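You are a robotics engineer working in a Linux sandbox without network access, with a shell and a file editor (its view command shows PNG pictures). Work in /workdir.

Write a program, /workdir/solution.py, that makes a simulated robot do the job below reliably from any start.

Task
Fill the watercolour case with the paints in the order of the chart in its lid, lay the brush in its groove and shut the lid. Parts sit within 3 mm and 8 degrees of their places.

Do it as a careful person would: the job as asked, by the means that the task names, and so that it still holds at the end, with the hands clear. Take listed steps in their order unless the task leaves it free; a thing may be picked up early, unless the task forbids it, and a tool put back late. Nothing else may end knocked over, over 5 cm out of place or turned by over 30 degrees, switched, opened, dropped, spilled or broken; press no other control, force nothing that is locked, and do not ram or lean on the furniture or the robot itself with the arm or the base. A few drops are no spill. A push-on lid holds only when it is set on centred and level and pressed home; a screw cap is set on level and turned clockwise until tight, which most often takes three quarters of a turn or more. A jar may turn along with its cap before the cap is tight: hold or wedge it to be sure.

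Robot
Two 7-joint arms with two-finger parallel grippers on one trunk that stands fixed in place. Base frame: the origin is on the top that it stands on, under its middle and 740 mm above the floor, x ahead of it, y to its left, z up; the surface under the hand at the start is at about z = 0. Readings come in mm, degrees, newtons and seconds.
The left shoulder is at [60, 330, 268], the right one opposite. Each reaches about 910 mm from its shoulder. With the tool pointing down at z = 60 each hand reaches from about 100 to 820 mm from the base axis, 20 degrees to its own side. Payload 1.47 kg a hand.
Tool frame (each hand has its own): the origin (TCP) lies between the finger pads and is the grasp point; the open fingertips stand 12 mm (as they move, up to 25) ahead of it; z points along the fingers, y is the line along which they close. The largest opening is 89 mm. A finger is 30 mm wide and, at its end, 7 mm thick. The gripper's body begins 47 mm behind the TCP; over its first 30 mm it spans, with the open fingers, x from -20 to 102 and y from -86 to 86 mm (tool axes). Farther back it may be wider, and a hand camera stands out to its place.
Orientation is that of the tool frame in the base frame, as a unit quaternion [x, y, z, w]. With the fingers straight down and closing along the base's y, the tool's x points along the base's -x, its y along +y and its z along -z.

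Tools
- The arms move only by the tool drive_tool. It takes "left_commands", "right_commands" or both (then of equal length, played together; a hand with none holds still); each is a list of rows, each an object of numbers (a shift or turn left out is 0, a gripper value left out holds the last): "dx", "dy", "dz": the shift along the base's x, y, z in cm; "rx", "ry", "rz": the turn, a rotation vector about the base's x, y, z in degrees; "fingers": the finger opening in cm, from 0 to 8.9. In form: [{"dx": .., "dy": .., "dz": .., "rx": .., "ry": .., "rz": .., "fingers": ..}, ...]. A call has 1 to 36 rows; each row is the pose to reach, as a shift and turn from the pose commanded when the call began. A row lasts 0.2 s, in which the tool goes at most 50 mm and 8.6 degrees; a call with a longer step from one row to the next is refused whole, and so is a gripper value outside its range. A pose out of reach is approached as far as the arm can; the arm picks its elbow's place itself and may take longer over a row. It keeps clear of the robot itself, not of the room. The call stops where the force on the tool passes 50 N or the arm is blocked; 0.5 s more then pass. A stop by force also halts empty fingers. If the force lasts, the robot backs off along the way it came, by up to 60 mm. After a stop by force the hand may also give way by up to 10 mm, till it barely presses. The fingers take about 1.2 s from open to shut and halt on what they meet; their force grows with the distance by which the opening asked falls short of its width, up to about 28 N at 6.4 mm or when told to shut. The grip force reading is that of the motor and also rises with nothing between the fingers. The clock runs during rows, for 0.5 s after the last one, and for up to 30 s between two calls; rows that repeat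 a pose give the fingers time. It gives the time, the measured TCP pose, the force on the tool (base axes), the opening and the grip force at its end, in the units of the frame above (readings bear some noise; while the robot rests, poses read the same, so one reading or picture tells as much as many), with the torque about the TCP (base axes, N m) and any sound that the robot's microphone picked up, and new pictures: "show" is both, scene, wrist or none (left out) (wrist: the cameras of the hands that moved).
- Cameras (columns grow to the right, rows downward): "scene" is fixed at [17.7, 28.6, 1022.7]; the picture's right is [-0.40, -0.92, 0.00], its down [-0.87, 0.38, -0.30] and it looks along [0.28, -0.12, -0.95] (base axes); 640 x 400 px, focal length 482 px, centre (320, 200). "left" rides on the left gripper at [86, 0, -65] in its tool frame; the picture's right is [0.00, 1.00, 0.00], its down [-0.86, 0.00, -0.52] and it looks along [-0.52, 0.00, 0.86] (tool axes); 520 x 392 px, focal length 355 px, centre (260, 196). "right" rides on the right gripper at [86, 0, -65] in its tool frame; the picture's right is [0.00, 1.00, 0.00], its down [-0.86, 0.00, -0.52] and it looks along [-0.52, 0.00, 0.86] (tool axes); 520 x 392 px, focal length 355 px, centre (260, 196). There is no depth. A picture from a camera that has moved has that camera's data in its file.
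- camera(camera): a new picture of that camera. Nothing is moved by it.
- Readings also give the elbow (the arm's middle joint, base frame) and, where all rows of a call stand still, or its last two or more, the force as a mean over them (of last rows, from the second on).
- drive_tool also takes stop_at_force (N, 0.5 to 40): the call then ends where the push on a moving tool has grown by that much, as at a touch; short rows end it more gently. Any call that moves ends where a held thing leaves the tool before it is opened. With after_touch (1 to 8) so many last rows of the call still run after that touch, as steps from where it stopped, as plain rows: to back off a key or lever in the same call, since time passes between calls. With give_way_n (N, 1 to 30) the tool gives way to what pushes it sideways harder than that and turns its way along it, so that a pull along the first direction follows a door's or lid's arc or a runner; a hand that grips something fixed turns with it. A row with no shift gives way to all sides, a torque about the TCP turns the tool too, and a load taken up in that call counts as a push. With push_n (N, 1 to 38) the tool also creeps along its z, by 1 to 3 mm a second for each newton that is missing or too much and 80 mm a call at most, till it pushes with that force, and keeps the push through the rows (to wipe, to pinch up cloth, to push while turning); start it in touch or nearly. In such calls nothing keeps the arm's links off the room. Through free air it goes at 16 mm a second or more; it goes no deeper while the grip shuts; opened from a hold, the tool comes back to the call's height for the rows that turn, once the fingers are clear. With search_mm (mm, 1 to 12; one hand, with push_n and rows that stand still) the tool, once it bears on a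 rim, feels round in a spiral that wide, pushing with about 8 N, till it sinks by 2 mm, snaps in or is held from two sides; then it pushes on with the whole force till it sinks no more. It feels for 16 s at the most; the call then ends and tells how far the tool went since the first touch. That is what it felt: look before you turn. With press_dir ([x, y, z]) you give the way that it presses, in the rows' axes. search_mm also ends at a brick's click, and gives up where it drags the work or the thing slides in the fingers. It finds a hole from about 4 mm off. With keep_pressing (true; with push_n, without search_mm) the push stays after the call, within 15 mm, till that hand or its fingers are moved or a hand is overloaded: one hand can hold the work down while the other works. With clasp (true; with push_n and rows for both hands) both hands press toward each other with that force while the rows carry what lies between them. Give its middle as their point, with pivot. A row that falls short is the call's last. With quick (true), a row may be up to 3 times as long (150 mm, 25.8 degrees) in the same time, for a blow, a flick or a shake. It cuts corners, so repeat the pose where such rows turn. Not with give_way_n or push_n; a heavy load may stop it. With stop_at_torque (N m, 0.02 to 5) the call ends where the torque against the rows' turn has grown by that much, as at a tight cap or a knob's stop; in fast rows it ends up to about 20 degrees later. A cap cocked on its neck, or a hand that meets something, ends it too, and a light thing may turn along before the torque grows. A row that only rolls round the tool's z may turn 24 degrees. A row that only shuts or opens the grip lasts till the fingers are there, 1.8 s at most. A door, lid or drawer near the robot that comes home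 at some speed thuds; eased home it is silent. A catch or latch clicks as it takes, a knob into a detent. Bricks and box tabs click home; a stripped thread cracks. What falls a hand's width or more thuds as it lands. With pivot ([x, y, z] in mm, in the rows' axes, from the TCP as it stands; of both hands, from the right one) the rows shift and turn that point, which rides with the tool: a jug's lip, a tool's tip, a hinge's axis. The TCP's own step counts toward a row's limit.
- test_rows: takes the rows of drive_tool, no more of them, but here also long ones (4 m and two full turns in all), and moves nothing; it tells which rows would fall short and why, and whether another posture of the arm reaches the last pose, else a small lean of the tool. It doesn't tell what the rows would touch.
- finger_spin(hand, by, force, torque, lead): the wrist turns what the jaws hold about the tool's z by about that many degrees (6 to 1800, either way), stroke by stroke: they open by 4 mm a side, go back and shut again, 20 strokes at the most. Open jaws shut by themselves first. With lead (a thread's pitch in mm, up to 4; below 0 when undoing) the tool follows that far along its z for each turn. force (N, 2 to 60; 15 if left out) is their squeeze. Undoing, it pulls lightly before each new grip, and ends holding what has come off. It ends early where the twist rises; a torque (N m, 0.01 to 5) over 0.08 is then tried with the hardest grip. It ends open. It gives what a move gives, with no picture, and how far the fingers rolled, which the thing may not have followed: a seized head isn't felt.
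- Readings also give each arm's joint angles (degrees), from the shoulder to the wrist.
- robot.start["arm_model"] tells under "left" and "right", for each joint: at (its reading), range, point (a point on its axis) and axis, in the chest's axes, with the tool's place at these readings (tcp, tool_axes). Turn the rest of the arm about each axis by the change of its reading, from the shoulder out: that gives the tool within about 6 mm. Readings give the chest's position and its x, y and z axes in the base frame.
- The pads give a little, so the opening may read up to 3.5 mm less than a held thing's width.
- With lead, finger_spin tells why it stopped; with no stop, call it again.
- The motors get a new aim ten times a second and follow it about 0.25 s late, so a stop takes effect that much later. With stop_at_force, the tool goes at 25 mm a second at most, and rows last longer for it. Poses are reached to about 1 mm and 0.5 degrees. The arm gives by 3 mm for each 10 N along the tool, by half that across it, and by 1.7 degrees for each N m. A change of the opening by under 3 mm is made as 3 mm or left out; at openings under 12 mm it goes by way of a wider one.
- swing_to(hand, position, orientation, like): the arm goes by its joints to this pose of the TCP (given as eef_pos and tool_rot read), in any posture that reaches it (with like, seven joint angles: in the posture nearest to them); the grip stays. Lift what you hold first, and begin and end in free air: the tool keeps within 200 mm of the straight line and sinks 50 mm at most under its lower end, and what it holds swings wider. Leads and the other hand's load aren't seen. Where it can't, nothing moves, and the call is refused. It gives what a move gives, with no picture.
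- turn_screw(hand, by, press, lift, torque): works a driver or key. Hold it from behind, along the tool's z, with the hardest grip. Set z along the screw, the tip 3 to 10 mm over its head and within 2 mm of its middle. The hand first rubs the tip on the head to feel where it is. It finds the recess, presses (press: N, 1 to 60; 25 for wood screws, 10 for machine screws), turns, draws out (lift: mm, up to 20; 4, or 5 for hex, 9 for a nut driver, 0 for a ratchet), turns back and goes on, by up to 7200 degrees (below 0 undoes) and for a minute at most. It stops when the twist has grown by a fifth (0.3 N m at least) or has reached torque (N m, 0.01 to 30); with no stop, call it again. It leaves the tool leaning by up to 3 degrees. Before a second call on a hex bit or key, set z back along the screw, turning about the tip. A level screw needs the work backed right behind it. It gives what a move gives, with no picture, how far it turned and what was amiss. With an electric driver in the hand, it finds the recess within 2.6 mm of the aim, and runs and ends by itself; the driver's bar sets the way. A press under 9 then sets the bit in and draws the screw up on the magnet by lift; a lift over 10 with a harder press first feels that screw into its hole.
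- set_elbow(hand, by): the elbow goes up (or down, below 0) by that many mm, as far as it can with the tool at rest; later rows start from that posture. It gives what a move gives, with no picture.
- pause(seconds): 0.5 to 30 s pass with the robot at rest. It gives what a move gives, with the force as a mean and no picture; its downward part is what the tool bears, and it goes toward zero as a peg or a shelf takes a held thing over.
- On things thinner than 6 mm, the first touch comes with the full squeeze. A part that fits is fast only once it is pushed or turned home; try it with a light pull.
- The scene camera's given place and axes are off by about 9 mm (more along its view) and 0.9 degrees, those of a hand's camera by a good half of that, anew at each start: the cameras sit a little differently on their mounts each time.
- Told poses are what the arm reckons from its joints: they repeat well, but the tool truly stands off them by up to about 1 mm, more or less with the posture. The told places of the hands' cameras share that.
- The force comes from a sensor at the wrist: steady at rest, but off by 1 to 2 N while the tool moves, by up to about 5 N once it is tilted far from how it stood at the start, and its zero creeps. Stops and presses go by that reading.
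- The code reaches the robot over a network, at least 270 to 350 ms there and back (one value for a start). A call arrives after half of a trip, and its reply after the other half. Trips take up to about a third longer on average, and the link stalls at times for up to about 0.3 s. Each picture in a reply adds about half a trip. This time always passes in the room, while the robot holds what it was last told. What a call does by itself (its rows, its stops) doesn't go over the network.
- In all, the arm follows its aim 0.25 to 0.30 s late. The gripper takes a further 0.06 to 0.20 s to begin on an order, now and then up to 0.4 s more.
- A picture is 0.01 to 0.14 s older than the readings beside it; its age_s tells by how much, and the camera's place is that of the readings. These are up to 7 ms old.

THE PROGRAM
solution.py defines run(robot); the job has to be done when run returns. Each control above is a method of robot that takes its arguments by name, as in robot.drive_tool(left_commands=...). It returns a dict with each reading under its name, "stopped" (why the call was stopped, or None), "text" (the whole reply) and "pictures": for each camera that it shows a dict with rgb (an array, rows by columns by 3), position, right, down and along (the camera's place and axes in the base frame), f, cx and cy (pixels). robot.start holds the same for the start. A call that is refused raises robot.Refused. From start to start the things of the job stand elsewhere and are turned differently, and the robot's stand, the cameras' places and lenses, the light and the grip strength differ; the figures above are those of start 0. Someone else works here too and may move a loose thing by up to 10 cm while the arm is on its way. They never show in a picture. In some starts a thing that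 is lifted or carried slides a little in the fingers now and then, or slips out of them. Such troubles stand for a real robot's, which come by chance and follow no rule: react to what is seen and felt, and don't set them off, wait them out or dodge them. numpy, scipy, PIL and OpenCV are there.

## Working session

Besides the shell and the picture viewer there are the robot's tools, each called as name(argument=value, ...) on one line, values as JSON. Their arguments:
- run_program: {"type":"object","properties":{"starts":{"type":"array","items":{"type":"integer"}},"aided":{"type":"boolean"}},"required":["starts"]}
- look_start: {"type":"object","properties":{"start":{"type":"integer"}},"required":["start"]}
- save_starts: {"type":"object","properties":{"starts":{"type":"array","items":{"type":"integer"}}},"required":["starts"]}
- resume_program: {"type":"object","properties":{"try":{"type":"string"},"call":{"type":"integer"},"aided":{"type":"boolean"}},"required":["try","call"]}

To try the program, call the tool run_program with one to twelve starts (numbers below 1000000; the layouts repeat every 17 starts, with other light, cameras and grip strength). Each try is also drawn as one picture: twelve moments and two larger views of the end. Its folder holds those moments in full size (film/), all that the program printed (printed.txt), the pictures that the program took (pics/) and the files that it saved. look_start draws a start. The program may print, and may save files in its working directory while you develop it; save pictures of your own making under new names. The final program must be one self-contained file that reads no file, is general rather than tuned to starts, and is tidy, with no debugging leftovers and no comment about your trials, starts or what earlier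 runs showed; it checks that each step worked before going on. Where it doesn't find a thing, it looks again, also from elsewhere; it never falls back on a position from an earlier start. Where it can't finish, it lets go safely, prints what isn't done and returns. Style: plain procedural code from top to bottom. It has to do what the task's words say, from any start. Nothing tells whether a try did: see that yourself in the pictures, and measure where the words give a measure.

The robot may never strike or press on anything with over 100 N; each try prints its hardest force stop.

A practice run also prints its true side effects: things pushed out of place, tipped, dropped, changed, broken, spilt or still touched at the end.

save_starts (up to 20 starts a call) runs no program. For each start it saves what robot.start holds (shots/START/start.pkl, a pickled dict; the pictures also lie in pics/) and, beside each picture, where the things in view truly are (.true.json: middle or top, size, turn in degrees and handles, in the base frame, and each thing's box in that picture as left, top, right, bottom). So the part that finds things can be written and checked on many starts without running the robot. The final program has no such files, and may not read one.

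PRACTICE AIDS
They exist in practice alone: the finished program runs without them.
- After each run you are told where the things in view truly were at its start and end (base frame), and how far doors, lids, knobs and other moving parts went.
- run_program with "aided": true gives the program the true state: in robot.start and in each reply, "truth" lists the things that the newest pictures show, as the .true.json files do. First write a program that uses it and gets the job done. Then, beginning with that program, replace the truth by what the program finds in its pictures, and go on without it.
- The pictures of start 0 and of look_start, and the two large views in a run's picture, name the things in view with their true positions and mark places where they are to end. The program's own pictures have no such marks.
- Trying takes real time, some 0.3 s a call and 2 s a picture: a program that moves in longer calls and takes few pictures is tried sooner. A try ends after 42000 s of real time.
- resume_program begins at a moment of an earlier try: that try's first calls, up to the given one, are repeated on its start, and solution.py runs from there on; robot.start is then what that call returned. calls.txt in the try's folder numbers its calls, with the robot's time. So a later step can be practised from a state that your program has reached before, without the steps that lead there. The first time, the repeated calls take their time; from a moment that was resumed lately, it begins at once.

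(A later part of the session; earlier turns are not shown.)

```bash
cd /workdir && sed -n 420,830p job.py; cat devtail.py; cat h.py; cat mkresume.py; cat snip.txt
```

```text
            found.append((doubt - 2 * bool(expected and apart(pose, expected) < 15), pose))
    return min(found, key=lambda item: item[0])[1] if found else None


def hunt(find, near, what, aslant=False):
    """Look round until find(view) gives a pose."""
    log("HUNT", what, near)
    for view in views_round(near, aslant):
        pose = find(view)
        if pose:
            return pose
    give_up(what + " was not found")


# ---------------------------------------------------------------- the paints into their wells

def is_upright(pose):
    return pose[1][2, 2] > 0.8


def grasps_for(pose):
    """The ways to take a paint from above, the best first: which of its axes the fingers close along, and the tool's
    pose. A paint that has tipped over is best taken with the hand leaning toward its cake, so as to right it later."""
    grasps = []
    for axis in (1, 0, 2):
        if abs(pose[1][2, axis]) < 0.6:
            first = (heading(pose[1][:, axis]) + 90) % 180 - 180
            for angle in (first, first + 180):
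                to_cake = turn(Z * angle)[:, 0] @ pose[1][:, 2]
                rights = not is_upright(pose) and axis != 2 and to_cake > -0.5
                for lean in (-20, 0)[not rights:]:
                    tool = moved(pointing_down(pose[0], angle, lean), -Z * PAINT_GRIP)
                    grasps.append((not rights, axis, tool))
    return [grasp[1:] for grasp in sorted(grasps, key=lambda grasp: grasp[0])]


def like_grasp(pose, tool):
    """Of the ways to take a paint, the one nearest to that tool pose."""
    return min(grasps_for(pose), key=lambda grasp: gap_between(grasp[1], tool)[1])


def pick_paint(k, pose):
    """Take the paint for swatch k. Gives the hand and the grip; or None and the paint's pose if it is seen elsewhere."""
    swatch = STATE["chart"][k]
    margin = -5 if over_tray(STATE["case"], pose[0]) else 3  # there the fingers' links fit into the lid's hollow
    grasps = [(axis, tool) for axis, tool in grasps_for(pose)
              if clears_lid([tool, moved(tool, -Z * 30)], PAINT[axis] + 12, margin)]
    grasps.sort(key=lambda grasp: sum(axis == grasp[0] for miss, axis in STATE["misses"] if apart(pose, miss) < 12))
    for hand, (axis, grasp) in [(h, g) for g in grasps for h in hands_for(pose[0])]:
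        first = moved(pointing_down(pose[0] + Z * (PAINT_GRIP + 85), heading(grasp[1][:, 0])), -X * 40)
        if within_reach(hand, grasp) and travel(hand, first, 110, opening=60, show=True):
            break
    else:
        give_up("paint %d lies out of reach" % (k + 1))
    views = [hand_view(hand)]
    seen = paint_in(views[0], k, pose) or pose
    if apart(seen, pose) > 15 or seen[1][:, 2] @ pose[1][:, 2] < 0.5:
        return None, seen
    axis, grasp = like_grasp(seen, grasp)
    move(hand, moved(grasp, -Z * 32), opening=PAINT[axis] + 12, show=True)
    views.append(hand_view(hand))
    lean = 1.5 if np.abs(seen[1][2]).max() > 0.997 else 10
    pose, share, _ = fit_pose(views, paint_edges(swatch), seen, [5, 5, 6, lean, lean, 3], (8, 4, 2))
    log("pick fit", pose[0], heading(pose[1][:, 0]), pose[1][2], share, likenesses(views[1], pose, swatch))
    if share < 0.6 or max(likenesses(views[1], pose, swatch)) < 0.1:
        STATE["misses"].append((seen, None))
        return None, paint_in(views[1], k)
    axis, grasp = like_grasp(pose, grasp)
    move(hand, moved(grasp, -Z * 14))
    left = feel_to(hand, grasp, 5)
    log("pick left", left)
    if left < 3.5 and grip_shut(hand, PAINT[axis]):
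        return hand, grip_on(hand, pose, axis)
    STATE["misses"].append((pose, axis))
    grip_open(hand, PAINT[axis] + 12)
    lift(hand, 45)
    return None, None


def swing_of(grip):
    """How far the hand must lean for the paint in it to be upright."""
    up = grip[1][:, 2]
    return (np.degrees(np.arctan2(up[0], -up[2])) + 135) % 360 - 135 if abs(up[1]) < 0.5 else 0.0


def fits_well(grip):
    """Whether a paint held like this can go into a well: by its ends, and about upright."""
    return abs(grip[1][1, 1]) > 0.9 and abs(swing_of(grip)) < 18


def measure_grip(view, swatch, grip):
    """Where the held paint sits between the fingers; it may have slid or swung since it was taken."""
    tool = view["tool"]
    for slides, swings in (([0], [0]), (np.arange(-8, 8.1, 2), np.arange(-50, 51, 10))):
        guesses = [compose(tool, nudge(grip, np.array([x, 0, z, 0, swing, 0])))
                   for x in slides for z in slides for swing in swings]
        for guess in sorted(guesses, key=lambda pose: -likeness(view, pose, swatch))[:4]:
            pose, share, count = fit_pose([view], paint_edges(swatch, "held"), guess, [3, 1, 3, 0.2, 8, 0.3],
                                          (5, 3, 2), tool[1], halo=0.05)
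            g = relative(tool, pose)
            log("grip", g[0], turn_of(g[1] @ POINT_DOWN), share, count)
            if share > 0.85 and count > 45 and likeness(view, pose, swatch) > 0.05:
                return relative(tool, pose)
    return None


def set_down(hand, lean):
    """Put what the hand holds on a bare place, with the hand leaning that far."""
    near = STATE["case"][0] + [30, 260 * SIDE[hand], 0]
    view = look_at(hand, near, distance=240)
    if view and holds(hand):
        spot = bare_spot(view, near)
        log("SET DOWN", spot, lean)
        for angle in np.array([-90, -60, -120, -30]) * SIDE[hand] if lean > 20 else (-90, 90):
            low = moved(pointing_down(np.r_[spot[:2], 3], angle, lean), -Z * PAINT_GRIP)
            if within_reach(hand, low, MOST_FOLD) and travel(hand, raised(low, 40), 130):
                feel_to(hand, low, 3)
                break
    if holds(hand) and tool_now(hand)[0][2] > 60:
        feel_to(hand, at_height(STATE[hand]["aim"], 20), 3, stride=5)
    grip_open(hand, opening_now(hand) + 14)
    move(hand, moved(STATE[hand]["aim"], -Z * 25), raised(moved(STATE[hand]["aim"], -Z * 25), 50))


def off_seat(view, case, k):
    """The pose, relative to its seat, in which a view shows the paint for swatch k; None if it is not about there."""
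    seat, edges_of = compose(case, PAINT_SEATS[k]), paint_edges(STATE["chart"][k], "seated")
    pose, share, _ = fit_pose([view], edges_of, seat, [3, 3, 0.3, 0.5, 0.5, 4], (5, 3, 2))
    log("off seat", k, relative(seat, pose)[0], turn_of(relative(seat, pose)[1]), share)
    return relative(seat, pose) if share > 0.7 else None


def paint_sits(looks, k):
    """Whether the looks show the paint for swatch k down in its well."""
    gaps = []
    for view, case in looks:
        off = off_seat(view, case, k)
        if not off or np.linalg.norm(off[0]) > 2 or np.linalg.norm(turn_of(off[1])) > 5:
            return False
        gaps.append(colour_gap(colour_of(view, compose(compose(case, PAINT_SEATS[k]), off)), STATE["chart"][k]))
    log("sits", k, gaps)
    return min(gaps) < MATCH


def lower_into_well(hand, target, search):
    """Lower the held paint till it bears. True if it went to the bottom of the well."""
    move(hand, raised(target, 9))
    feel_to(hand, raised(target, -2.5), 5, stride=1.5)
    log("INSERT", to_local((target[0], STATE["case"][1]), tool_now(hand)[0]), STATE["reply"][hand + "_force"])
    if search and holds(hand) and tool_now(hand)[0][2] > target[0][2] + 2:
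        drive(hand, [STATE[hand]["aim"]] * 2, [None] * 2, push_n=4, search_mm=2, press_dir=[0, 0, -1])
        log("SEARCH", to_local((target[0], STATE["case"][1]), tool_now(hand)[0]), STATE["reply"][hand + "_force"])
    return tool_now(hand)[0][2] < target[0][2] + 2


def place_paint(hand, k, grip):
    """Set the held paint into well k. True if it is seen to sit there; else it is put down, or it has fallen."""
    swatch = STATE["chart"][k]
    if grip[1][0, 0] < 0:
        grip = flipped(grip)
    if not within_reach(hand, tool_for(compose(STATE["case"], PAINT_SEATS[k]), grip)):
        grip = flipped(grip)
    for attempt in range(7):
        if not fits_well(grip):
            break
        over = raised(tool_for(compose(STATE["case"], PAINT_SEATS[k]), grip), 19)
        if not travel(hand, over, 82, show=True) or not holds(hand):
            break
        view = hand_view(hand)
        measured, case = measure_grip(view, swatch, grip), track_case(view)
        if not measured:
            break
        grip = measured
        if not case:
            view_case(hand)
            continue
        target = tool_for(compose(case, PAINT_SEATS[k]), grip)
        if apart(target, over) < 8 and fits_well(grip) and lower_into_well(hand, target, attempt >= 2):
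            grip_open(hand, 38)
            lift(hand, 45, show=True)
            view = hand_view(hand)
            STATE["filled"].add(k)
            if paint_sits([(view, track_case(view) or case)], k) or paint_sits(look_over_tray(hand), k):
                return True
            STATE["filled"].discard(k)
            return False
    if holds(hand):
        set_down(hand, np.clip(swing_of(grip), -20, 58))
    return False


def fill_well(k):
    pose, STATE["misses"] = STATE["places"].pop(k, None), []
    near = compose(STATE["case"], PAINT_SEATS[k])[0]
    for _ in range(14):
        pose = pose or hunt(lambda view: paint_in(view, k), near, "paint %d" % (k + 1), aslant=True)
        hand, result = pick_paint(k, pose)
        if not hand:
            near, pose = pose[0], result
        elif place_paint(hand, k, result):
            return
        else:
            near, pose, STATE["misses"] = to_base(tool_now(hand), Z * 45), None, []
    give_up("paint %d could not be set in" % (k + 1))


# ---------------------------------------------------------------- the brush into its groove

def brush_grasp(pose, style):
    """The tool pose for the brush; the style says which end the camera is over and how far the hand is rolled."""
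    end, roll = style
    tool = pointing_down(to_base(pose, X * BRUSH_HOLD_X[end]), heading(pose[1][:, 0]) + 180 * (end == "butt"))
    return moved((tool[0], tool[1] @ turn(X * roll)), -Z * BRUSH_GRIP)


def pick_brush(pose):
    """Take the brush by its handle. Gives the hand and the grip; or None and its pose if it is seen elsewhere."""
    seat = compose(STATE["case"], BRUSH_SEAT)
    for hand, style in [(hand, (end, roll)) for hand in hands_for(pose[0]) for end in ("tip", "butt")
                        for roll in (0, 7, -7, 14, -14, 22, -22)]:
        grasp = brush_grasp(pose, style)
        if (within_reach(hand, grasp, MOST_FOLD - 2) and within_reach(hand, brush_grasp(seat, (style[0], 0)))
                and travel(hand, moved(grasp, (15, 30 * np.sign(grasp[1][0, 1]), -110)), 130, 70, show=True)):
            break
    else:
        give_up("the brush lies out of reach")
    views = [hand_view(hand)]
    seen = spot_brush(views[0], STATE["case"]) or pose
    if apart(seen, pose) > 15 or gap_between(brush_grasp(seen, style), grasp)[1] > 15:
        return None, seen
    move(hand, moved(brush_grasp(seen, style), (10, 0, -45)), opening=60, show=True)
    views.append(hand_view(hand))
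    pose, share, count = fit_pose(views, brush_edges, seen, [5, 5, 10, 1e-3, 4, 3], (14, 8, 4, 2), seen[1], halo=1.0)
    log("brush fit", style, pose[0], heading(pose[1][:, 0]), pose[1][2, 0] * 57.3, share, count)
    if share < 0.55:
        return None, None
    grasp = brush_grasp(pose, style)
    move(hand, moved(grasp, -Z * 16), opening=26)
    left = feel_to(hand, grasp, 5)
    log("brush left", left)
    if left < 6 and grip_shut(hand, 2 * BRUSH_RADIUS):
        return hand, grip_on(hand, pose, 1)
    grip_open(hand, 26)
    lift(hand, 45)
    return None, None


def measure_brush(view, grip):
    """Where the held brush sits between the fingers. A slight swing is passed over: the groove levels it."""
    tool, best = view["tool"], (0.35, grip)
    for swing in (0, 10, -10, 18, -18, 28, -28):
        guess = compose(tool, compose((Z * BRUSH_GRIP, turn(Y * swing)), (grip[0] - Z * BRUSH_GRIP, grip[1])))
        spread = [6, 0.5, 1.0, 1e-3, 3, 0.3] if swing else [6, 0.5, 2.0, 1e-3, 0.5, 0.3]
        pose, share, count = fit_pose([view], brush_edges, guess, spread, (20, 12, 6, 3, 2), tool[1], halo=1.0)
        fitted = relative(tool, pose)
        log("brush grip", fitted[0], turn_of(fitted[1] @ grip[1].T), share, count)
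        if not swing or gap_between(fitted, grip)[1] > 8:
            best = max(best, (share - 0.12 * bool(swing), fitted), key=lambda fit: fit[0])
    return best[1]


def brush_sits(looks):
    """Whether the looks show the brush down in its groove."""
    for view, case in looks:
        seat = compose(case, BRUSH_SEAT)
        pose, share, _ = fit_pose([view], brush_edges, seat, [5, 3, 0.3, 1e-3, 0.3, 2], (8, 4, 2), seat[1], halo=1.0)
        x, y, _ = to_local(seat, pose[0])
        log("brush sits", relative(seat, pose)[0], turn_of(relative(seat, pose)[1]), share)
        if share < 0.5 or abs(x) > 2.9 or abs(y) > 1.7 or gap_between(seat, pose)[1] > 2:
            return False
    return True


def place_brush(hand, grip):
    """Lay the held brush into its groove. True if it was let go there."""
    for _ in range(4):
        over = raised(tool_for(compose(STATE["case"], BRUSH_SEAT), grip), 22)
        if not travel(hand, over, 135, show=True) or not holds(hand):
            break
        view = hand_view(hand)
        grip, case = measure_brush(view, grip), track_case(view)
        if not case:
            view_case(hand)
            continue
        slides = [off[0][0] for k in STATE["filled"] for off in [off_seat(view, case, k)] if off]
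        target = tool_for(compose(moved(case, X * np.median(slides or 0)), BRUSH_SEAT), grip)
        if apart(target, over) < 6 and gap_between(target, over)[1] < 4:
            move(hand, raised(target, 10))
            log("brush in", feel_to(hand, target, 3, stride=1.5))
            lift(hand, 0.7)
            grip_open(hand, 19)
            lift(hand, 45)
            STATE["brush_laid"] = True
            return True
    if holds(hand):
        set_down(hand, 0)
    return False


def lay_brush(pose):
    near = STATE["case"][0]
    for _ in range(10):
        pose = pose or hunt(lambda view: spot_brush(view, STATE["case"]), near, "the brush")
        hand, result = pick_brush(pose)
        if not hand:
            near, pose = pose[0], result
        elif place_brush(hand, result):
            return
        else:
            near, pose = tool_now(hand)[0], None
    give_up("the brush could not be laid in")


def check_tray(hand):
    """Look at the filled tray from two sides, and set right whatever does not sit in its place."""
    for _ in range(3):
        looks = look_over_tray(hand)
        amiss = [k for k in range(len(WELLS)) if not paint_sits(looks, k)]
        STATE["brush_laid"] = brush_sits(looks)
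        if not amiss and STATE["brush_laid"]:
            return
        STATE["filled"] -= set(amiss)
        for k in amiss:
            fill_well(k)
        if not STATE["brush_laid"]:
            lay_brush(None)
    give_up("not everything sits in its place")


# ---------------------------------------------------------------- the lid

def astride_lid(case, angle):
    """The tool pose and opening with one finger under the lid's free edge and the other loosely behind it."""
    lean = np.clip(90 - angle, -15, 35)
    slant = np.radians(abs(90 - angle - lean))
    opening = LID_THICKNESS / np.cos(slant) + 12 * np.tan(slant) + 9
    axes = case[1] @ turn(X * lean) @ POINT_DOWN
    edge = to_base(lid_pose(case, angle), (0, -LID_LENGTH - 1, 0))
    slack, depth = np.interp(angle, [40, 90], [0.5, 4]), np.interp(angle, [10, 60], [10, 14])
    return (edge - axes @ [0, opening / 2 - slack, tip_reach(opening) - depth], axes), opening


def ease_lid_down(hand):
    """Draw the lid forward, lower it on a finger till that meets the tray, then slip the finger out."""
    arc, openings = zip(*[astride_lid(STATE["case"], angle) for angle in np.linspace(LID_OPEN, 9, 36)])
    ways = [way for way in (arc, [flipped(pose) for pose in arc]) if all(within_reach(hand, p) for p in way[::7])]
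    if not ways or not travel(hand, moved(ways[0][0], -Z * 35), 170, opening=openings[0] + 10):
        return
    if feel_to(hand, ways[0][0], 4, opening=openings[0] + 6) < 4:
        outward = ways[0][-1][1].T @ arc[-1][1][:, 1]
        log("arc", drive(hand, ways[0], openings, stop_at_force=20), STATE["reply"][hand + "_force"])
        log("ease", feel_to(hand, raised(STATE[hand]["aim"], -6), 2.5, stride=0.7), STATE["reply"][hand + "_force"])
        move(hand, moved(STATE[hand]["aim"], 13 * outward), stride=0.5)
    back = moved(STATE[hand]["aim"], -Z * 40)
    move(hand, back, raised(back, 25))


def press_lid(hand):
    """Press on the lid's top. True if it stands at the height of a shut lid."""
    top = pointing_down(to_base(STATE["case"], (0, -28, LID_TOP + tip_reach(20))), lengthwise(hand))
    if not travel(hand, raised(top, 30), 100, opening=20):
        return False
    feel_to(hand, raised(top, -5), 8, stride=2.5)
    height = tool_now(hand)[0][2] - top[0][2]
    log("lid top", height, STATE["reply"][hand + "_force"])
    lift(hand, 60, show=True)
    return abs(height) < 2.5


# ---------------------------------------------------------------- the job

def left_to_do():
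    things = ["paint %d" % (k + 1) for k in range(len(WELLS)) if k not in STATE["filled"]]
    return ", ".join(things + ["the brush"] * (not STATE["brush_laid"]) + ["the lid"])


def run(robot):
    STATE.clear()
    STATE.update(robot=robot, reply=robot.start, chest=np.array(robot.start["chest position"], float),
                 filled=set(), brush_laid=False)
    for hand in HANDS:
        arm = {name: np.array(value, float) for name, value in robot.start["arm_model"][hand].items()}
        STATE[hand] = {"arm": arm, "mount": MOUNT, "white": np.ones(3, np.float32), "aim": tool_now(hand),
                       "parked": True, "load": None}
    try:
        search_case("left")
        STATE["chart"] = np.mean([study_case(hand) for hand in HANDS], 0)
        log("chart", STATE["chart"].T)
        brush = survey()
        for k in range(len(WELLS)):
            fill_well(k)
        lay_brush(brush)
        far_hand = "left" if STATE["case"][0][1] < 0 else "right"  # the nearer arm cannot fold up enough
        check_tray(far_hand)
        for hand in (far_hand, far_hand, OTHER[far_hand]):
            ease_lid_down(hand)
            if press_lid(hand):
                break
            view_case(hand)
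        else:
            give_up("the lid would not shut")
    except (RuntimeError, robot.Refused) as trouble:
        print("Stopped: %s. Not done: %s." % (trouble, left_to_do()))
    for hand in HANDS:
        if holds(hand):
            set_down(hand, 0)
        park(hand)


# ---- development wrapper
import pickle, traceback
np.set_printoptions(precision=2, suppress=True, linewidth=200)
_LOG = []
_LINES = []
def log(*a):
    _LINES.append("%6.1f " % STATE["reply"]["t"] + " ".join("%.2f" % x if isinstance(x, (float, np.floating)) else str(np.round(x, 2)) if isinstance(x, list) and x and isinstance(x[0], float) else str(x) for x in a))
class _Spy:
    def __init__(s, r): s.r = r; s.start = r.start; s.Refused = r.Refused; s.n = 0
    def __getattr__(s, name):
        def f(**kw):
            out = getattr(s.r, name)(**kw); s.n += 1
            if name != "test_rows":
                extra = [l[:170] for l in out["text"].split("\n") if l and not l.startswith(("left_", "right_", "chest", "t:", "head pan")) and "joints allow" not in l and "changed by as much" not in l]
                if out.get("stopped"): extra.append("STOPPED " + str(out["stopped"])[:100])
                for h in HANDS:
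                    q = out.get(h + "_joint angles")
                    if q and q != _Q.get(h):
                        if name == "swing_to" or not -22 < q[2] < 40 or abs(q[6]) > 158 or q[3] > 179: extra.append("%s q %s" % (h, np.round(q).astype(int)))
                        _Q[h] = q
                extra = [l for l in extra if l != "taken" and "changed by as much" not in l]
                if extra: log("   ! call", s.n, name, extra)
            if out.get("pictures"):
                keep = {k: v for k, v in out.items() if k != "text"}; keep["pictures"] = {k: dict(v) for k, v in out["pictures"].items()}
                for k, v in STATE["reply"].items():
                    if k != "text": keep.setdefault(k, v)
                _LOG.append(dict(n=s.n, st=keep, case=STATE.get("case"), filled=list(STATE["filled"]), brush_laid=STATE["brush_laid"], cal={h: dict(STATE[h]) for h in HANDS}, chart=STATE.get("chart")))
                t = [(x["name"].split()[0 if "paint" in x["name"] else -1], x["centre"], x.get("yaw", x.get("now")), x.get("tilt")) for x in out.get("truth", []) if "board" not in x["name"] and "leaflet" not in x["name"]]
                moved = [x for x in t if _SEEN.get(x[0]) != x]
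                _SEEN.update({x[0]: x for x in t})
                log("   pic", len(_LOG) - 1, "call", s.n, list(out["pictures"]), moved or "")
            return out
        return f
_SEEN = {}; _Q = {}
_run = run
def run(robot):
    try:
        _run(_Spy(robot))
    except Exception:
        _LINES.append(traceback.format_exc()); print(traceback.format_exc()[-600:])
    open("log.txt", "w").write("\n".join(_LINES) + "\n")
    for e in _LOG:
        for p in e["st"]["pictures"].values():
            p["rgb"] = cv2.imencode(".png", np.asarray(p["rgb"]))[1]
    pickle.dump(_LOG, open("log.pkl", "wb"))
import numpy as np, pickle, cv2, sys
np.set_printoptions(precision=2, suppress=True, linewidth=200)
exec(open('vision.py').read()); exec(open('job.py').read())
from dev import loadlog, montage
def log(*a): print(*[np.round(x,2) if isinstance(x,(float,np.floating,list)) else x for x in a])
def setup(e, cam=None):
    STATE.clear(); STATE.update(case=e['case'], filled=list(e['filled']), brush_laid=e['brush_laid'], chart=e['chart'], reply=e['st'])
    for h in HANDS: STATE[h]=dict(e['cal'][h])
    return view_of(e['st'], cam or list(e['st']['pictures'])[0])
def draw(view, pts, col=(0,255,0), im=None, sc=3):
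    if im is None: im=cv2.resize(view['rgb'].astype(np.uint8),None,fx=sc,fy=sc,interpolation=cv2.INTER_CUBIC)
    for p in project(view,pts): cv2.circle(im,tuple(np.round((p+0.5)*sc-0.5).astype(int)),1,col,-1)
    return im
# usage: mkresume.py run pic snippet_file
import sys,pickle,base64,re
run,pic,snip=sys.argv[1],int(sys.argv[2]),open(sys.argv[3]).read()
L=pickle.load(open('runs/%s/log.pkl'%run,'rb')); e=L[pic]
def plain(x):
    import numpy as np
    if isinstance(x,np.ndarray): return ('arr',x.tolist())
    if isinstance(x,dict): return {k:plain(v) for k,v in x.items()}
    if isinstance(x,tuple): return ('tup',[plain(v) for v in x])
    if isinstance(x,np.generic): return x.item()
    return x
st=dict(case=e['case'],middle=e['case'][0],chart=e['chart'],brush_laid=e['brush_laid'],filled=list(e['filled']),**e['cal'])
code='''
def _un(x):
    if isinstance(x,dict): return {k:_un(v) for k,v in x.items()}
    if isinstance(x,tuple): return np.array(x[1]) if x[0]=='arr' else tuple(_un(v) for v in x[1])
    return x
def run(robot):
    STATE.clear(); STATE.update(_un(%r))
    STATE.update(robot=robot, reply=robot.start, chest=np.array(robot.start["chest position"], float), places={}, spares=[], misses=[])
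    STATE["filled"]=set(STATE["filled"])
    for hand in HANDS:
        STATE[hand]["aim"]=tool_now(hand); STATE[hand]["white"]=STATE[hand]["white"].astype(np.float32)
%s
'''%(plain(st),''.join('    '+l+'\n' for l in snip.split('\n')))
open('solution.py','w').write(open('vision.py').read()+open('job.py').read()+code+open('devtail.py').read())
print('resume at call',e['n'])
brush = survey()
real = place_paint
case = STATE["case"]
def spoil(hand, k, grip):
    globals()["place_paint"] = real
    side = SIDE[hand]
    plan = {0: ((230, 60, 32), 58, 0), 1: ((240, -470, 40), 0, 55), 2: (to_base(case, (8, 0, 32)), 0, 0), 3: (to_base(case, (60, -52, 30)), 0, 0),
            4: (to_base(case, (-40, 11, 36)), 10, 0), 5: ((300, 22, 45), 25, 0), 6: ((200, -250, 26), 58, 0)}[k]
    tool = pointing_down(plan[0], -90 * side if plan[1] > 20 else -90, plan[1])
    tool = moved((tool[0], tool[1] @ turn(X * plan[2])), -Z * PAINT_GRIP)
    if k == 3: tool = (tool[0], turn(Z * 20) @ tool[1])
    if not within_reach(hand, tool): tool = (tool[0], tool[1] @ turn(Z * 180)) if plan[1] < 20 else tool
    log("SPOIL", k, hand, travel(hand, tool, 130))
    grip_open(hand, 60)
    lift(hand, 60, show=True)
    return False
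for k in range(7):
    globals()["place_paint"] = spoil
    try:
        fill_well(k)
    except RuntimeError as e:
        log("FAILED", k, e)
        for hand in HANDS:
            if holds(hand): set_down(hand, 0)
```

```bash
cd /workdir && ls runs | tail -5 && grep -v hardest runs/025_start12/log.txt | awk '$1+0>1100' | cut -c1-230 | grep -v "^ *[0-9.]* *case fit" | grep -v " seen " | head -170
```

```text
021_start9
022_start12
023_start12
024_start12
025_start12
1106.6 SEARCH [ 2.59  1.11 11.66] [ 0.5 -1.3  2.3]
1106.6    pic 113 call 402 ['right'] [('case', [301.0, -113.0, 17.0], -88.0, 0), ('yellow', [309.0, -34.0, 27.0], -88.0, 0), ('red', [311.0, -109.0, 29.0], -65.0, 90), ('purple', [310.0, -120.0, 52.0], -87.0, 5), ('lid', [382.0, -
1108.2 grip [-5.13 -0.53 24.87] [0.01 5.91 0.04] 0.92 70
1110.9 INSERT [-0.79  0.85 12.71] [ 0.3 -1.3  0.9]
1110.9    ! call 405 drive_tool ['the right tool went since the first touch: [-1.9, -1.4, -0.1]']
1128.4 SEARCH [ 0.61 -1.71 12.61] [-1.3 -0.7  3. ]
1128.4    pic 114 call 406 ['right'] [('case', [301.0, -112.0, 17.0], -88.0, 0), ('orange', [309.0, -59.0, 27.0], -88.0, 0), ('red', [311.0, -109.0, 29.0], -42.0, 90), ('purple', [319.0, -380.0, 152.0], -150.0, 12)]
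1132.5 SET DOWN [ 330. -480.    9.] -5.91
1144.0 HUNT paint 4 [ 329.55 -480.29   56.63]
1144.0    ! call 413 swing_to ['right q [-30 -16  -2 156   6  44  53]']
1149.8    pic 115 call 416 ['right'] [('purple', [330.0, -480.0, 8.0], -89.0, 0)]
1153.9    pic 116 call 418 ['right'] 
1156.3    pic 117 call 419 ['right'] 
1158.2 pick fit [ 330.03 -480.72    7.36] 90.78 [ 0.01 -0.    1.  ] 1.00 [np.float32(0.32584637), np.float32(0.326034)]
1161.1 pick left 0.75
1166.2    ! call 424 drive_tool ['right q [ -3 -12  47 156  16  34 118]']
1166.2    pic 118 call 424 ['right'] [('red', [311.0, -109.0, 29.0], 179.0, 90), ('purple', [311.0, -111.0, 47.0], -88.0, 0)]
1168.7 grip [ 0.24  0.43 23.88] [-0.01 -0.51  0.02] 1.00 76
1168.7    ! call 425 drive_tool ['right q [ -4 -11  48 155  13  34 119]']
1170.0    ! call 426 drive_tool ['right q [ -4 -11  47 155  14  33 118]']
1171.5 INSERT [-1.07  3.73 20.18] [-0.4 -0.1  0.7]
1171.5    ! call 427 drive_tool ['right q [ -4 -12  47 156  15  34 118]']
1171.5    pic 119 call 427 ['right'] [('red', [312.0, -109.0, 29.0], 73.0, 90), ('purple', [311.0, -112.0, 47.0], -88.0, 1)]
1173.1 grip [ 0.22  0.43 23.75] [-0.08  0.34  0.2 ] 1.00 76
1173.1    ! call 428 drive_tool ['right q [ -4 -11  47 156  16  33 117]']
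1174.4    ! call 429 drive_tool ['right q [ -4 -11  47 156  16  33 117]']
1175.9 INSERT [-0.53  0.42 19.1 ] [-0.2 -0.7 -0.9]
1175.9    ! call 430 drive_tool ['right q [ -3 -12  47 156  16  33 116]']
1175.9    pic 120 call 430 ['right'] [('orange', [310.0, -59.0, 27.0], -88.0, 0), ('red', [312.0, -108.0, 29.0], 67.0, 90), ('purple', [311.0, -112.0, 47.0], -87.0, 0)]
1177.6 grip [ 0.44  0.42 22.44] [-0.06  0.63  0.16] 1.00 76
1177.6    ! call 431 drive_tool ['right q [ -4 -11  47 156  15  32 117]']
1178.8    ! call 432 drive_tool ['right q [ -4 -11  47 156  16  32 117]']
1180.2 INSERT [-2.3   2.07 19.89] [-0.5 -1.3  1.3]
1180.2    ! call 433 drive_tool ['the right tool went since the first touch: [-1.3, 1.5, -0.1]', 'right q [ -3 -11  47 156  16  32 118]']
1197.7 SEARCH [-3.78  0.13 19.69] [ 0.6 -0.6  2.9]
1197.7    ! call 434 drive_tool ['right q [ -3 -12  46 156  17  33 115]']
1197.7    pic 121 call 434 ['right'] [('yellow', [309.0, -33.0, 27.0], -88.0, 0), ('red', [312.0, -108.0, 29.0], 9.0, 90), ('purple', [312.0, -112.0, 46.0], -87.0, 1), ('lid', [382.0, -108.0, 68.0], 112.0, None)]
1199.4 grip [ 0.46  0.42 22.01] [-0.08  0.79  0.2 ] 1.00 76
1199.4    ! call 435 drive_tool ['right q [ -3 -10  46 156  16  32 115]']
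1200.6    ! call 436 drive_tool ['right q [ -4  -9  46 156  14  31 116]']
1202.7 INSERT [-2.33  2.83 14.88] [-1.8 -1.8  3.1]
1202.7    ! call 437 drive_tool ['the right tool went since the first touch: [-1.8, 0.6, 0.2]', 'right q [ -3 -10  46 156  14  31 118]']
1219.8 SEARCH [-2.99  1.36 15.38] [ 0.4 -2.9  2.9]
1219.8    ! call 438 drive_tool ['right q [ -2 -11  45 157  17  31 115]']
1219.8    pic 122 call 438 ['right'] [('case', [301.0, -111.0, 17.0], -88.0, 0), ('orange', [310.0, -58.0, 27.0], -88.0, 0), ('red', [312.0, -108.0, 29.0], -52.0, 90), ('purple', [311.0, -111.0, 50.0], -87.0, 0), ('lid', [383.0, -
1221.5 grip [ 1.61  0.4  22.72] [-0.07  2.79  0.22] 0.22 17
1221.5 grip [ 3.5   0.43 25.66] [ 0.02 41.16  0.19] 0.54 29
1221.5 grip [ 4.5   0.42 26.62] [ 0.03 48.92  0.21] 0.52 28
1221.5 grip [-6.4  -0.78 27.27] [-0.01  8.01  0.1 ] 0.93 71
1221.5    pic 123 call 439 ['right'] [('purple', [311.0, -119.0, 54.0], -87.0, 7)]
1225.0 grip [-5.33 -0.61 25.75] [-0.01  6.64  0.09] 0.95 72
1227.9 INSERT [-0.52  1.18 11.91] [ 0.4 -2.   1. ]
1227.9    ! call 442 drive_tool ['the right tool went since the first touch: [-0.7, -0.4, -0.1]']
1245.2 SEARCH [-0.27 -0.03 11.61] [ 0.7 -1.7  4.6]
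1245.2    pic 124 call 443 ['right'] [('case', [301.0, -110.0, 17.0], -88.0, 0), ('yellow', [309.0, -32.0, 27.0], -88.0, 0), ('red', [312.0, -107.0, 29.0], -28.0, 90), ('purple', [311.0, -118.0, 53.0], -88.0, 6), ('lid', [383.0, -
1246.8 grip [-4.37 -0.48 24.34] [0.01 5.78 0.06] 0.92 70
1249.7 INSERT [ 0.09  0.81 12.33] [-0.5 -1.5  1.2]
1249.7    ! call 446 drive_tool ['the right tool went since the first touch: [1.4, -1.8, -0.2]']
1266.9 SEARCH [ 1.82  1.53 12.23] [-0.8 -1.3  2.8]
1266.9    pic 125 call 447 ['right'] [('case', [302.0, -110.0, 17.0], -88.0, 0), ('yellow', [310.0, -32.0, 27.0], -88.0, 0), ('orange', [310.0, -57.0, 27.0], -88.0, 0), ('red', [313.0, -107.0, 29.0], -41.0, 90), ('purple', [320.0,
1271.0 SET DOWN [ 332. -480.    9.] -5.78
1271.0    ! call 448 swing_to ['right q [ -6 -29   1 152  -7  66 147]']
1274.8    ! call 450 swing_to ['left q [ 17 -26   5 149   3  57 -62]', 'right q [-18 -31   1 158  -4  54 108]']
1278.0    ! call 452 swing_to ['left q [ 17 -26   5 149   3  57 -62]', 'right q [-30 -23   0 156   5  49  62]']
1286.9 HUNT paint 4 [ 331.3  -480.48   57.01]
1291.4    pic 126 call 459 ['right'] [('purple', [332.0, -482.0, 8.0], -91.0, 0)]
1295.4    pic 127 call 461 ['right'] 
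1297.7    pic 128 call 462 ['right'] 
1299.5 pick fit [ 331.61 -482.45    8.63] 88.82 [ 0. -0.  1.] 1.00 [np.float32(0.309793), np.float32(0.32579792)]
1302.5 pick left 0.25
1307.2    ! call 467 drive_tool ['right q [ -1 -11  44 155  14  33 119]']
1307.2    pic 129 call 467 ['right'] [('yellow', [310.0, -32.0, 26.0], -88.0, 0), ('orange', [310.0, -57.0, 26.0], -88.0, 0), ('red', [313.0, -107.0, 29.0], -127.0, 90), ('purple', [313.0, -108.0, 46.0], -88.0, 0)]
1309.6 grip [-0.32  0.43 24.97] [-0.02 -0.03  0.05] 1.00 76
1309.6    ! call 468 drive_tool ['right q [ -1 -10  44 155  13  33 119]']
1310.9    ! call 469 drive_tool ['right q [ -1 -10  44 155  13  33 119]']
1312.3 INSERT [-2.42  2.6  19.56] [-0.4 -0.3  0.5]
1312.3    ! call 470 drive_tool ['right q [  0 -11  43 156  14  34 118]']
1312.3    pic 130 call 470 ['right'] [('yellow', [310.0, -31.0, 27.0], -88.0, 0), ('orange', [311.0, -57.0, 27.0], -88.0, 0), ('red', [313.0, -106.0, 29.0], 78.0, 90), ('purple', [311.0, -110.0, 47.0], -88.0, 1), ('lid', [383.0, -
1314.0 grip [-0.12  0.45 24.23] [-0.08  0.8   0.19] 1.00 76
1314.0    ! call 471 drive_tool ['right q [ -1 -10  44 156  14  32 118]']
1315.3    ! call 472 drive_tool ['right q [  0 -11  43 156  14  32 118]']
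1316.8 INSERT [-1.11  2.14 19.67] [ 0.2 -0.6  1.2]
1316.8    ! call 473 drive_tool ['right q [  0 -11  42 156  16  33 116]']
1316.8    pic 131 call 473 ['right'] [('red', [313.0, -106.0, 29.0], -22.0, 90), ('purple', [312.0, -110.0, 47.0], -87.0, 1)]
1318.5 grip [-0.14  0.44 23.81] [-0.1   0.9   0.24] 1.00 76
1318.5    ! call 474 drive_tool ['right q [  0 -10  43 156  15  32 116]']
1319.7    ! call 475 drive_tool ['right q [  0 -11  43 156  15  32 116]']
1321.2 INSERT [-0.65  1.81 19.71] [ 0.2 -0.6  1.4]
1321.2    ! call 476 drive_tool ['the right tool went since the first touch: [1.2, 1.7, 0.0]', 'right q [  0 -10  43 155  14  32 118]']
1338.6 SEARCH [-1.74  2.06 19.71] [-1.4 -0.5  3.2]
1338.6    ! call 477 drive_tool ['right q [  0 -11  42 156  15  32 116]']
1338.6    pic 132 call 477 ['right'] [('case', [302.0, -109.0, 17.0], -88.0, 0), ('red', [314.0, -106.0, 29.0], 77.0, 90), ('purple', [313.0, -109.0, 46.0], -86.0, 0)]
1340.3 grip [-0.01  0.41 23.36] [-0.11  1.42  0.28] 1.00 76
1340.3    ! call 478 drive_tool ['right q [  0 -10  42 156  15  31 116]']
1341.5    ! call 479 drive_tool ['right q [  0 -10  42 156  15  32 116]']
1343.0 INSERT [-1.32  3.25 18.84] [-0.5 -0.7 -0.2]
1343.0    ! call 480 drive_tool ['the right tool went since the first touch: [0.0, 2.6, 0.0]', 'right q [  0 -10  43 155  14  32 117]']
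1360.5 SEARCH [-4.24  2.87 18.44] [-1.2 -0.8  3.5]
1360.5    ! call 481 drive_tool ['right q [  1 -11  42 156  16  32 116]']
1360.5    pic 133 call 481 ['right'] [('orange', [311.0, -56.0, 27.0], -88.0, 0), ('red', [314.0, -106.0, 29.0], 61.0, 90), ('purple', [314.0, -109.0, 47.0], -87.0, 1), ('lid', [384.0, -106.0, 68.0], 112.0, None)]
1362.2 grip [ 0.21  0.41 21.77] [-0.08  2.4   0.2 ] 1.00 76
1362.2    ! call 482 drive_tool ['right q [  1 -10  41 156  17  30 114]']
1363.5    ! call 483 drive_tool ['right q [  1 -10  41 156  18  30 114]']
1365.0 INSERT [-1.39  2.87 19.33] [-0.2 -0.6 -0.7]
1365.0    ! call 484 drive_tool ['the right tool went since the first touch: [0.6, 1.7, -0.1]', 'right q [  1 -10  41 156  16  31 116]']
1382.5 SEARCH [-2.39  3.01 19.23] [-1.1 -0.6  3.7]
1382.5    ! call 485 drive_tool ['right q [  2 -10  41 157  17  31 114]']
1382.5    pic 134 call 485 ['right'] [('case', [303.0, -109.0, 17.0], -88.0, 0), ('yellow', [311.0, -31.0, 27.0], -88.0, 0), ('red', [314.0, -106.0, 29.0], 61.0, 91), ('purple', [314.0, -108.0, 46.0], -87.0, 1)]
1384.2 grip [ 0.36  0.41 20.59] [-0.1   2.99  0.26] 1.00 76
1384.2    ! call 486 drive_tool ['right q [  1 -10  41 156  17  30 114]']
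1385.4    ! call 487 drive_tool ['right q [  1 -10  41 157  18  30 113]']
1386.9 INSERT [-1.05  3.8  19.39] [-0.4 -0.7 -0.4]
1386.9    ! call 488 drive_tool ['the right tool went since the first touch: [-0.1, 2.2, 0.0]', 'right q [  1  -9  41 156  17  30 115]']
1404.3 SEARCH [-3.04  4.08 19.19] [-1.5  0.   4. ]
1404.3    ! call 489 drive_tool ['right q [  2 -10  40 157  18  30 114]']
1404.3    pic 135 call 489 ['right'] [('orange', [312.0, -56.0, 27.0], -88.0, 0), ('red', [314.0, -106.0, 29.0], 70.0, 90), ('purple', [315.0, -108.0, 46.0], -87.0, 1)]
1406.0 grip [ 0.39  0.38 19.75] [-0.12  3.78  0.3 ] 1.00 76
1409.0 INSERT [-1.13  2.6  18.28] [-0.5 -0.8 -0.3]
1409.0    ! call 492 drive_tool ['the right tool went since the first touch: [-0.6, 1.6, 0.0]']
1426.5 SEARCH [-1.73  2.43 17.68] [-2.3 -0.5  4. ]
1426.5    pic 136 call 493 ['right'] [('yellow', [311.0, -30.0, 27.0], -88.0, 0), ('red', [315.0, -105.0, 29.0], -41.0, 90), ('purple', [323.0, -375.0, 152.0], -148.0, 16), ('lid', [384.0, -105.0, 68.0], 112.0, None)]
1430.5 SET DOWN [ 318. -370.    9.] -3.78
1441.2 FAILED 3 paint 4 could not be set in
1443.3    pic 137 call 500 ['left'] [('purple', [319.0, -371.0, 17.0], -90.0, 0)]
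1445.1    pic 138 call 501 ['left'] 
1447.0 pick fit [378.41 206.17  17.05] 94.92 [-0.01 -0.    1.  ] 0.98 [np.float32(0.49355644), np.float32(0.577719)]
1449.9 pick left 0.42
1456.0 SPOIL 4 left True
1457.7    pic 139 call 507 ['left'] [('red', [314.0, -113.0, 30.0], -87.0, 34), ('blue', [307.0, -89.0, 34.0], -40.0, 32)]
1459.2 HUNT paint 5 [307.44 -78.43 100.77]
1463.3    pic 140 call 510 ['left'] 
1465.1    ! call 511 swing_to ['left q [  46    5   11  112   10   70 -127]']
1481.2    pic 141 call 518 ['right'] 
1482.6    pic 142 call 519 ['right'] 
1484.8 pick fit [308.26 -85.78  30.72] 139.26 [-0.18 -0.24  0.95] 0.55 [np.float32(0.41482353), np.float32(-0.013639953)]
1484.8 HUNT paint 5 [306.57 -87.02  29.78]
1499.0    pic 143 call 526 ['left'] 
1507.7    pic 144 call 530 ['left'] 
1509.3    pic 145 call 531 ['left'] 
1511.3 pick fit [304.82 -86.18  29.37] 134.66 [0.13 0.18 0.98] 0.31 [np.float32(0.031071207), np.float32(-0.12756214)]
1522.9    pic 146 call 537 ['right'] 
1534.8    ! call 542 swing_to ['left q [ 23 -26   0 149   0  57 -60]', 'right q [-19 -28   0 151   0  57  60]']
1539.6    ! call 545 swing_to ['left q [ 31  -2  27 134   1  48   8]']
1541.2    pic 147 call 546 ['left'] 
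1542.7    pic 148 call 547 ['left'] 
1544.6 pick fit [303.91 -84.81  25.47] 135.11 [-0.01  0.01  1.  ] 0.28 [np.float32(-0.050811607), np.float32(-0.14545056)]
1557.0    pic 149 call 554 ['right'] 
1572.7    ! call 561 swing_to ['left q [ 27  -1  31 133   1  48   8]']
1574.3    pic 150 call 562 ['left'] 
1575.8    pic 151 call 563 ['left'] 
1577.8 pick fit [303.94 -84.7   25.49] 134.91 [-0.01  0.02  1.  ] 0.28 [np.float32(0.003932439), np.float32(-0.18986253)]
1590.2    pic 152 call 570 ['right'] 
1605.7    ! call 577 swing_to ['left q [ 48  -2  10 134   1  48   8]', 'right q [-21 -28   2 150   1  57  59]']
1607.4    pic 153 call 578 ['left'] 
1608.9    pic 154 call 579 ['left'] 
1610.9 pick fit [304.07 -84.4   25.54] 135.41 [0.01 0.   1.  ] 0.30 [np.float32(0.026105076), np.float32(-0.1685403)]
1623.3    pic 155 call 586 ['right'] 
1625.8    pic 156 call 587 ['right'] 
1627.8 pick fit [314.8  -96.48  34.13] -161.79 [-1.    0.02  0.01] 0.26 [np.float32(0.3977055), np.float32(-0.5367534)]
1627.8 HUNT paint 5 [317.01 -97.62  34.54]
1638.1    ! call 592 swing_to ['left q [ 23 -26   0 149   0  57 -60]', 'right q [-14 -28  -5 151  -3  57  62]']
1642.5    pic 157 call 594 ['left'] 
1649.0    pic 158 call 597 ['left'] 
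1650.9    pic 159 call 598 ['left'] 
1653.7    pic 160 call 599 ['left'] 
1655.7 pick fit [306.09 -69.2   35.14] -64.69 [-0.01 -0.01 -1.  ] 0.26 [np.float32(0.25702912)]
1655.7 HUNT paint 5 [305.43 -70.22  34.93]
1660.6    pic 161 call 602 ['left'] 
1667.2    pic 162 call 605 ['left'] 
1680.0    ! call 610 swing_to ['left q [ 43 -28 -19 149 -10  58 -51]', 'right q [ 26 -27  -1 155  -1  51 -50]']
```

```bash
cd /workdir && grep -v hardest runs/025_start12/log.txt | awk '$1+0>1680' | grep -E "SPOIL|FAILED|pick fit|pick left|SET DOWN|INSERT|grip |sits|\(\('|brown|green" | cut -c1-260 | head -120
```

```text
1685.8 pick fit [314.66 -96.74  34.38] 172.94 [-1.    0.01  0.01] 0.21 [np.float32(0.38353187), np.float32(-0.4819902)]
1724.8 pick fit [314.49 -96.86  35.17] 161.92 [-1.    0.02  0.02] 0.22 [np.float32(0.40584758), np.float32(-0.45032462)]
1918.8 pick fit [302.89 -71.02  33.07] 114.09 [-0.01 -0.01 -1.  ] 0.19 [np.float32(-0.19613934)]
1918.8 FAILED 4 paint 5 could not be set in
1925.3 pick fit [283.17 106.83  17.39] 77.51 [-0.01 -0.01  1.  ] 0.98 [np.float32(0.35526177), np.float32(0.40589932)]
1928.2 pick left 0.64
1933.6 SPOIL 5 left True
1935.2    pic 188 call 731 ['left'] [('green', [308.0, 73.0, 17.0], 62.0, 180)]
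2019.8 pick fit [307.88  73.11  16.33] 61.61 [ 0.01  0.   -1.  ] 1.00 [np.float32(0.4698151)]
2022.7 pick left 0.74
2028.0    pic 197 call 778 ['left'] [('green', [318.0, 149.0, 147.0], 7.0, 148)]
2030.3 SET DOWN [294. 132.   9.] 58.00
2041.3    pic 198 call 783 ['left'] [('green', [313.0, 148.0, 17.0], 7.0, 180)]
2081.5 pick fit [313.87 148.53  16.55] 6.53 [-0.01  0.   -1.  ] 1.00 [np.float32(0.43310207)]
2084.4 pick left 0.63
2086.8    pic 204 call 806 ['left'] [('green', [319.0, 148.0, 146.0], 6.0, 148)]
2089.9 SET DOWN [290. 126.   9.] 58.00
2101.2    pic 205 call 811 ['left'] [('green', [314.0, 148.0, 17.0], 6.0, 180)]
2141.2 pick fit [314.09 148.47  16.39] -173.80 [ 0.  0. -1.] 1.00 [np.float32(0.42797515)]
2144.2 pick left 0.60
2146.2    pic 211 call 834 ['left'] [('green', [319.0, 149.0, 147.0], 7.0, 148)]
2149.3 SET DOWN [294. 132.   9.] 58.00
2160.6    pic 212 call 839 ['left'] [('green', [314.0, 149.0, 17.0], 7.0, 180)]
2200.8 pick fit [314.28 149.06  16.56] 6.06 [-0.  0. -1.] 1.00 [np.float32(0.42786425)]
2203.7 pick left 0.51
2205.9    pic 218 call 862 ['left'] [('green', [319.0, 149.0, 147.0], 7.0, 148)]
2209.1 SET DOWN [292. 126.   9.] 58.00
2220.3    pic 219 call 867 ['left'] [('green', [314.0, 148.0, 17.0], 6.0, 180)]
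2260.8 pick fit [314.02 148.25  16.68] 5.69 [-0.  0. -1.] 1.00 [np.float32(0.4328714)]
2263.7 pick left 0.40
2266.2    pic 225 call 890 ['left'] [('green', [319.0, 149.0, 147.0], 7.0, 148)]
2269.2 SET DOWN [292. 126.   9.] 58.00
2280.6    pic 226 call 895 ['left'] [('green', [313.0, 148.0, 17.0], 7.0, 180)]
2473.5 FAILED 5 paint 6 was not found
2489.4 pick fit [ 395.75 -285.86   16.17] 103.73 [-0.01  0.01  1.  ] 0.96 [np.float32(0.34775496), np.float32(0.19508988)]
2492.6 pick left 0.80
2494.8 SPOIL 6 right False
2496.5    pic 261 call 1000 ['right'] [('brown', [396.0, -286.0, 17.0], -77.0, 0)]
2532.5 pick fit [ 395.83 -286.3    17.22] 103.57 [-0.02  0.    1.  ] 0.99 [np.float32(0.34501946), np.float32(0.2880469)]
2535.5 pick left 0.62
2537.7    pic 265 call 1022 ['right'] [('brown', [316.0, -185.0, 45.0], -87.0, 1)]
2541.2 grip [-0.52  0.42 24.66] [-0.01  0.11  0.03] 1.00 76
2541.2    pic 266 call 1023 ['right'] [('brown', [304.0, -129.0, 165.0], -88.0, 12)]
2547.0    pic 267 call 1025 ['right'] [('brown', [318.0, -186.0, 46.0], -88.0, 0)]
2549.3 grip [-0.55  0.43 24.72] [-0.01  0.17  0.03] 1.00 76
2549.3    pic 268 call 1026 ['right'] [('brown', [304.0, -127.0, 165.0], -87.0, 12)]
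2552.0    pic 269 call 1027 ['right'] [('brown', [317.0, -186.0, 45.0], -87.0, 0)]
2555.5 grip [-0.57  0.43 24.74] [-0.02  0.15  0.04] 1.00 76
2558.7 INSERT [0.04 0.28 4.47] [-0.6 -1.   0.2]
2563.7    pic 270 call 1032 ['right'] [('blue', [307.0, -89.0, 34.0], -41.0, 31), ('brown', [317.0, -186.0, 27.0], -88.0, 0)]
2565.2 sits 6 [0.7]
```

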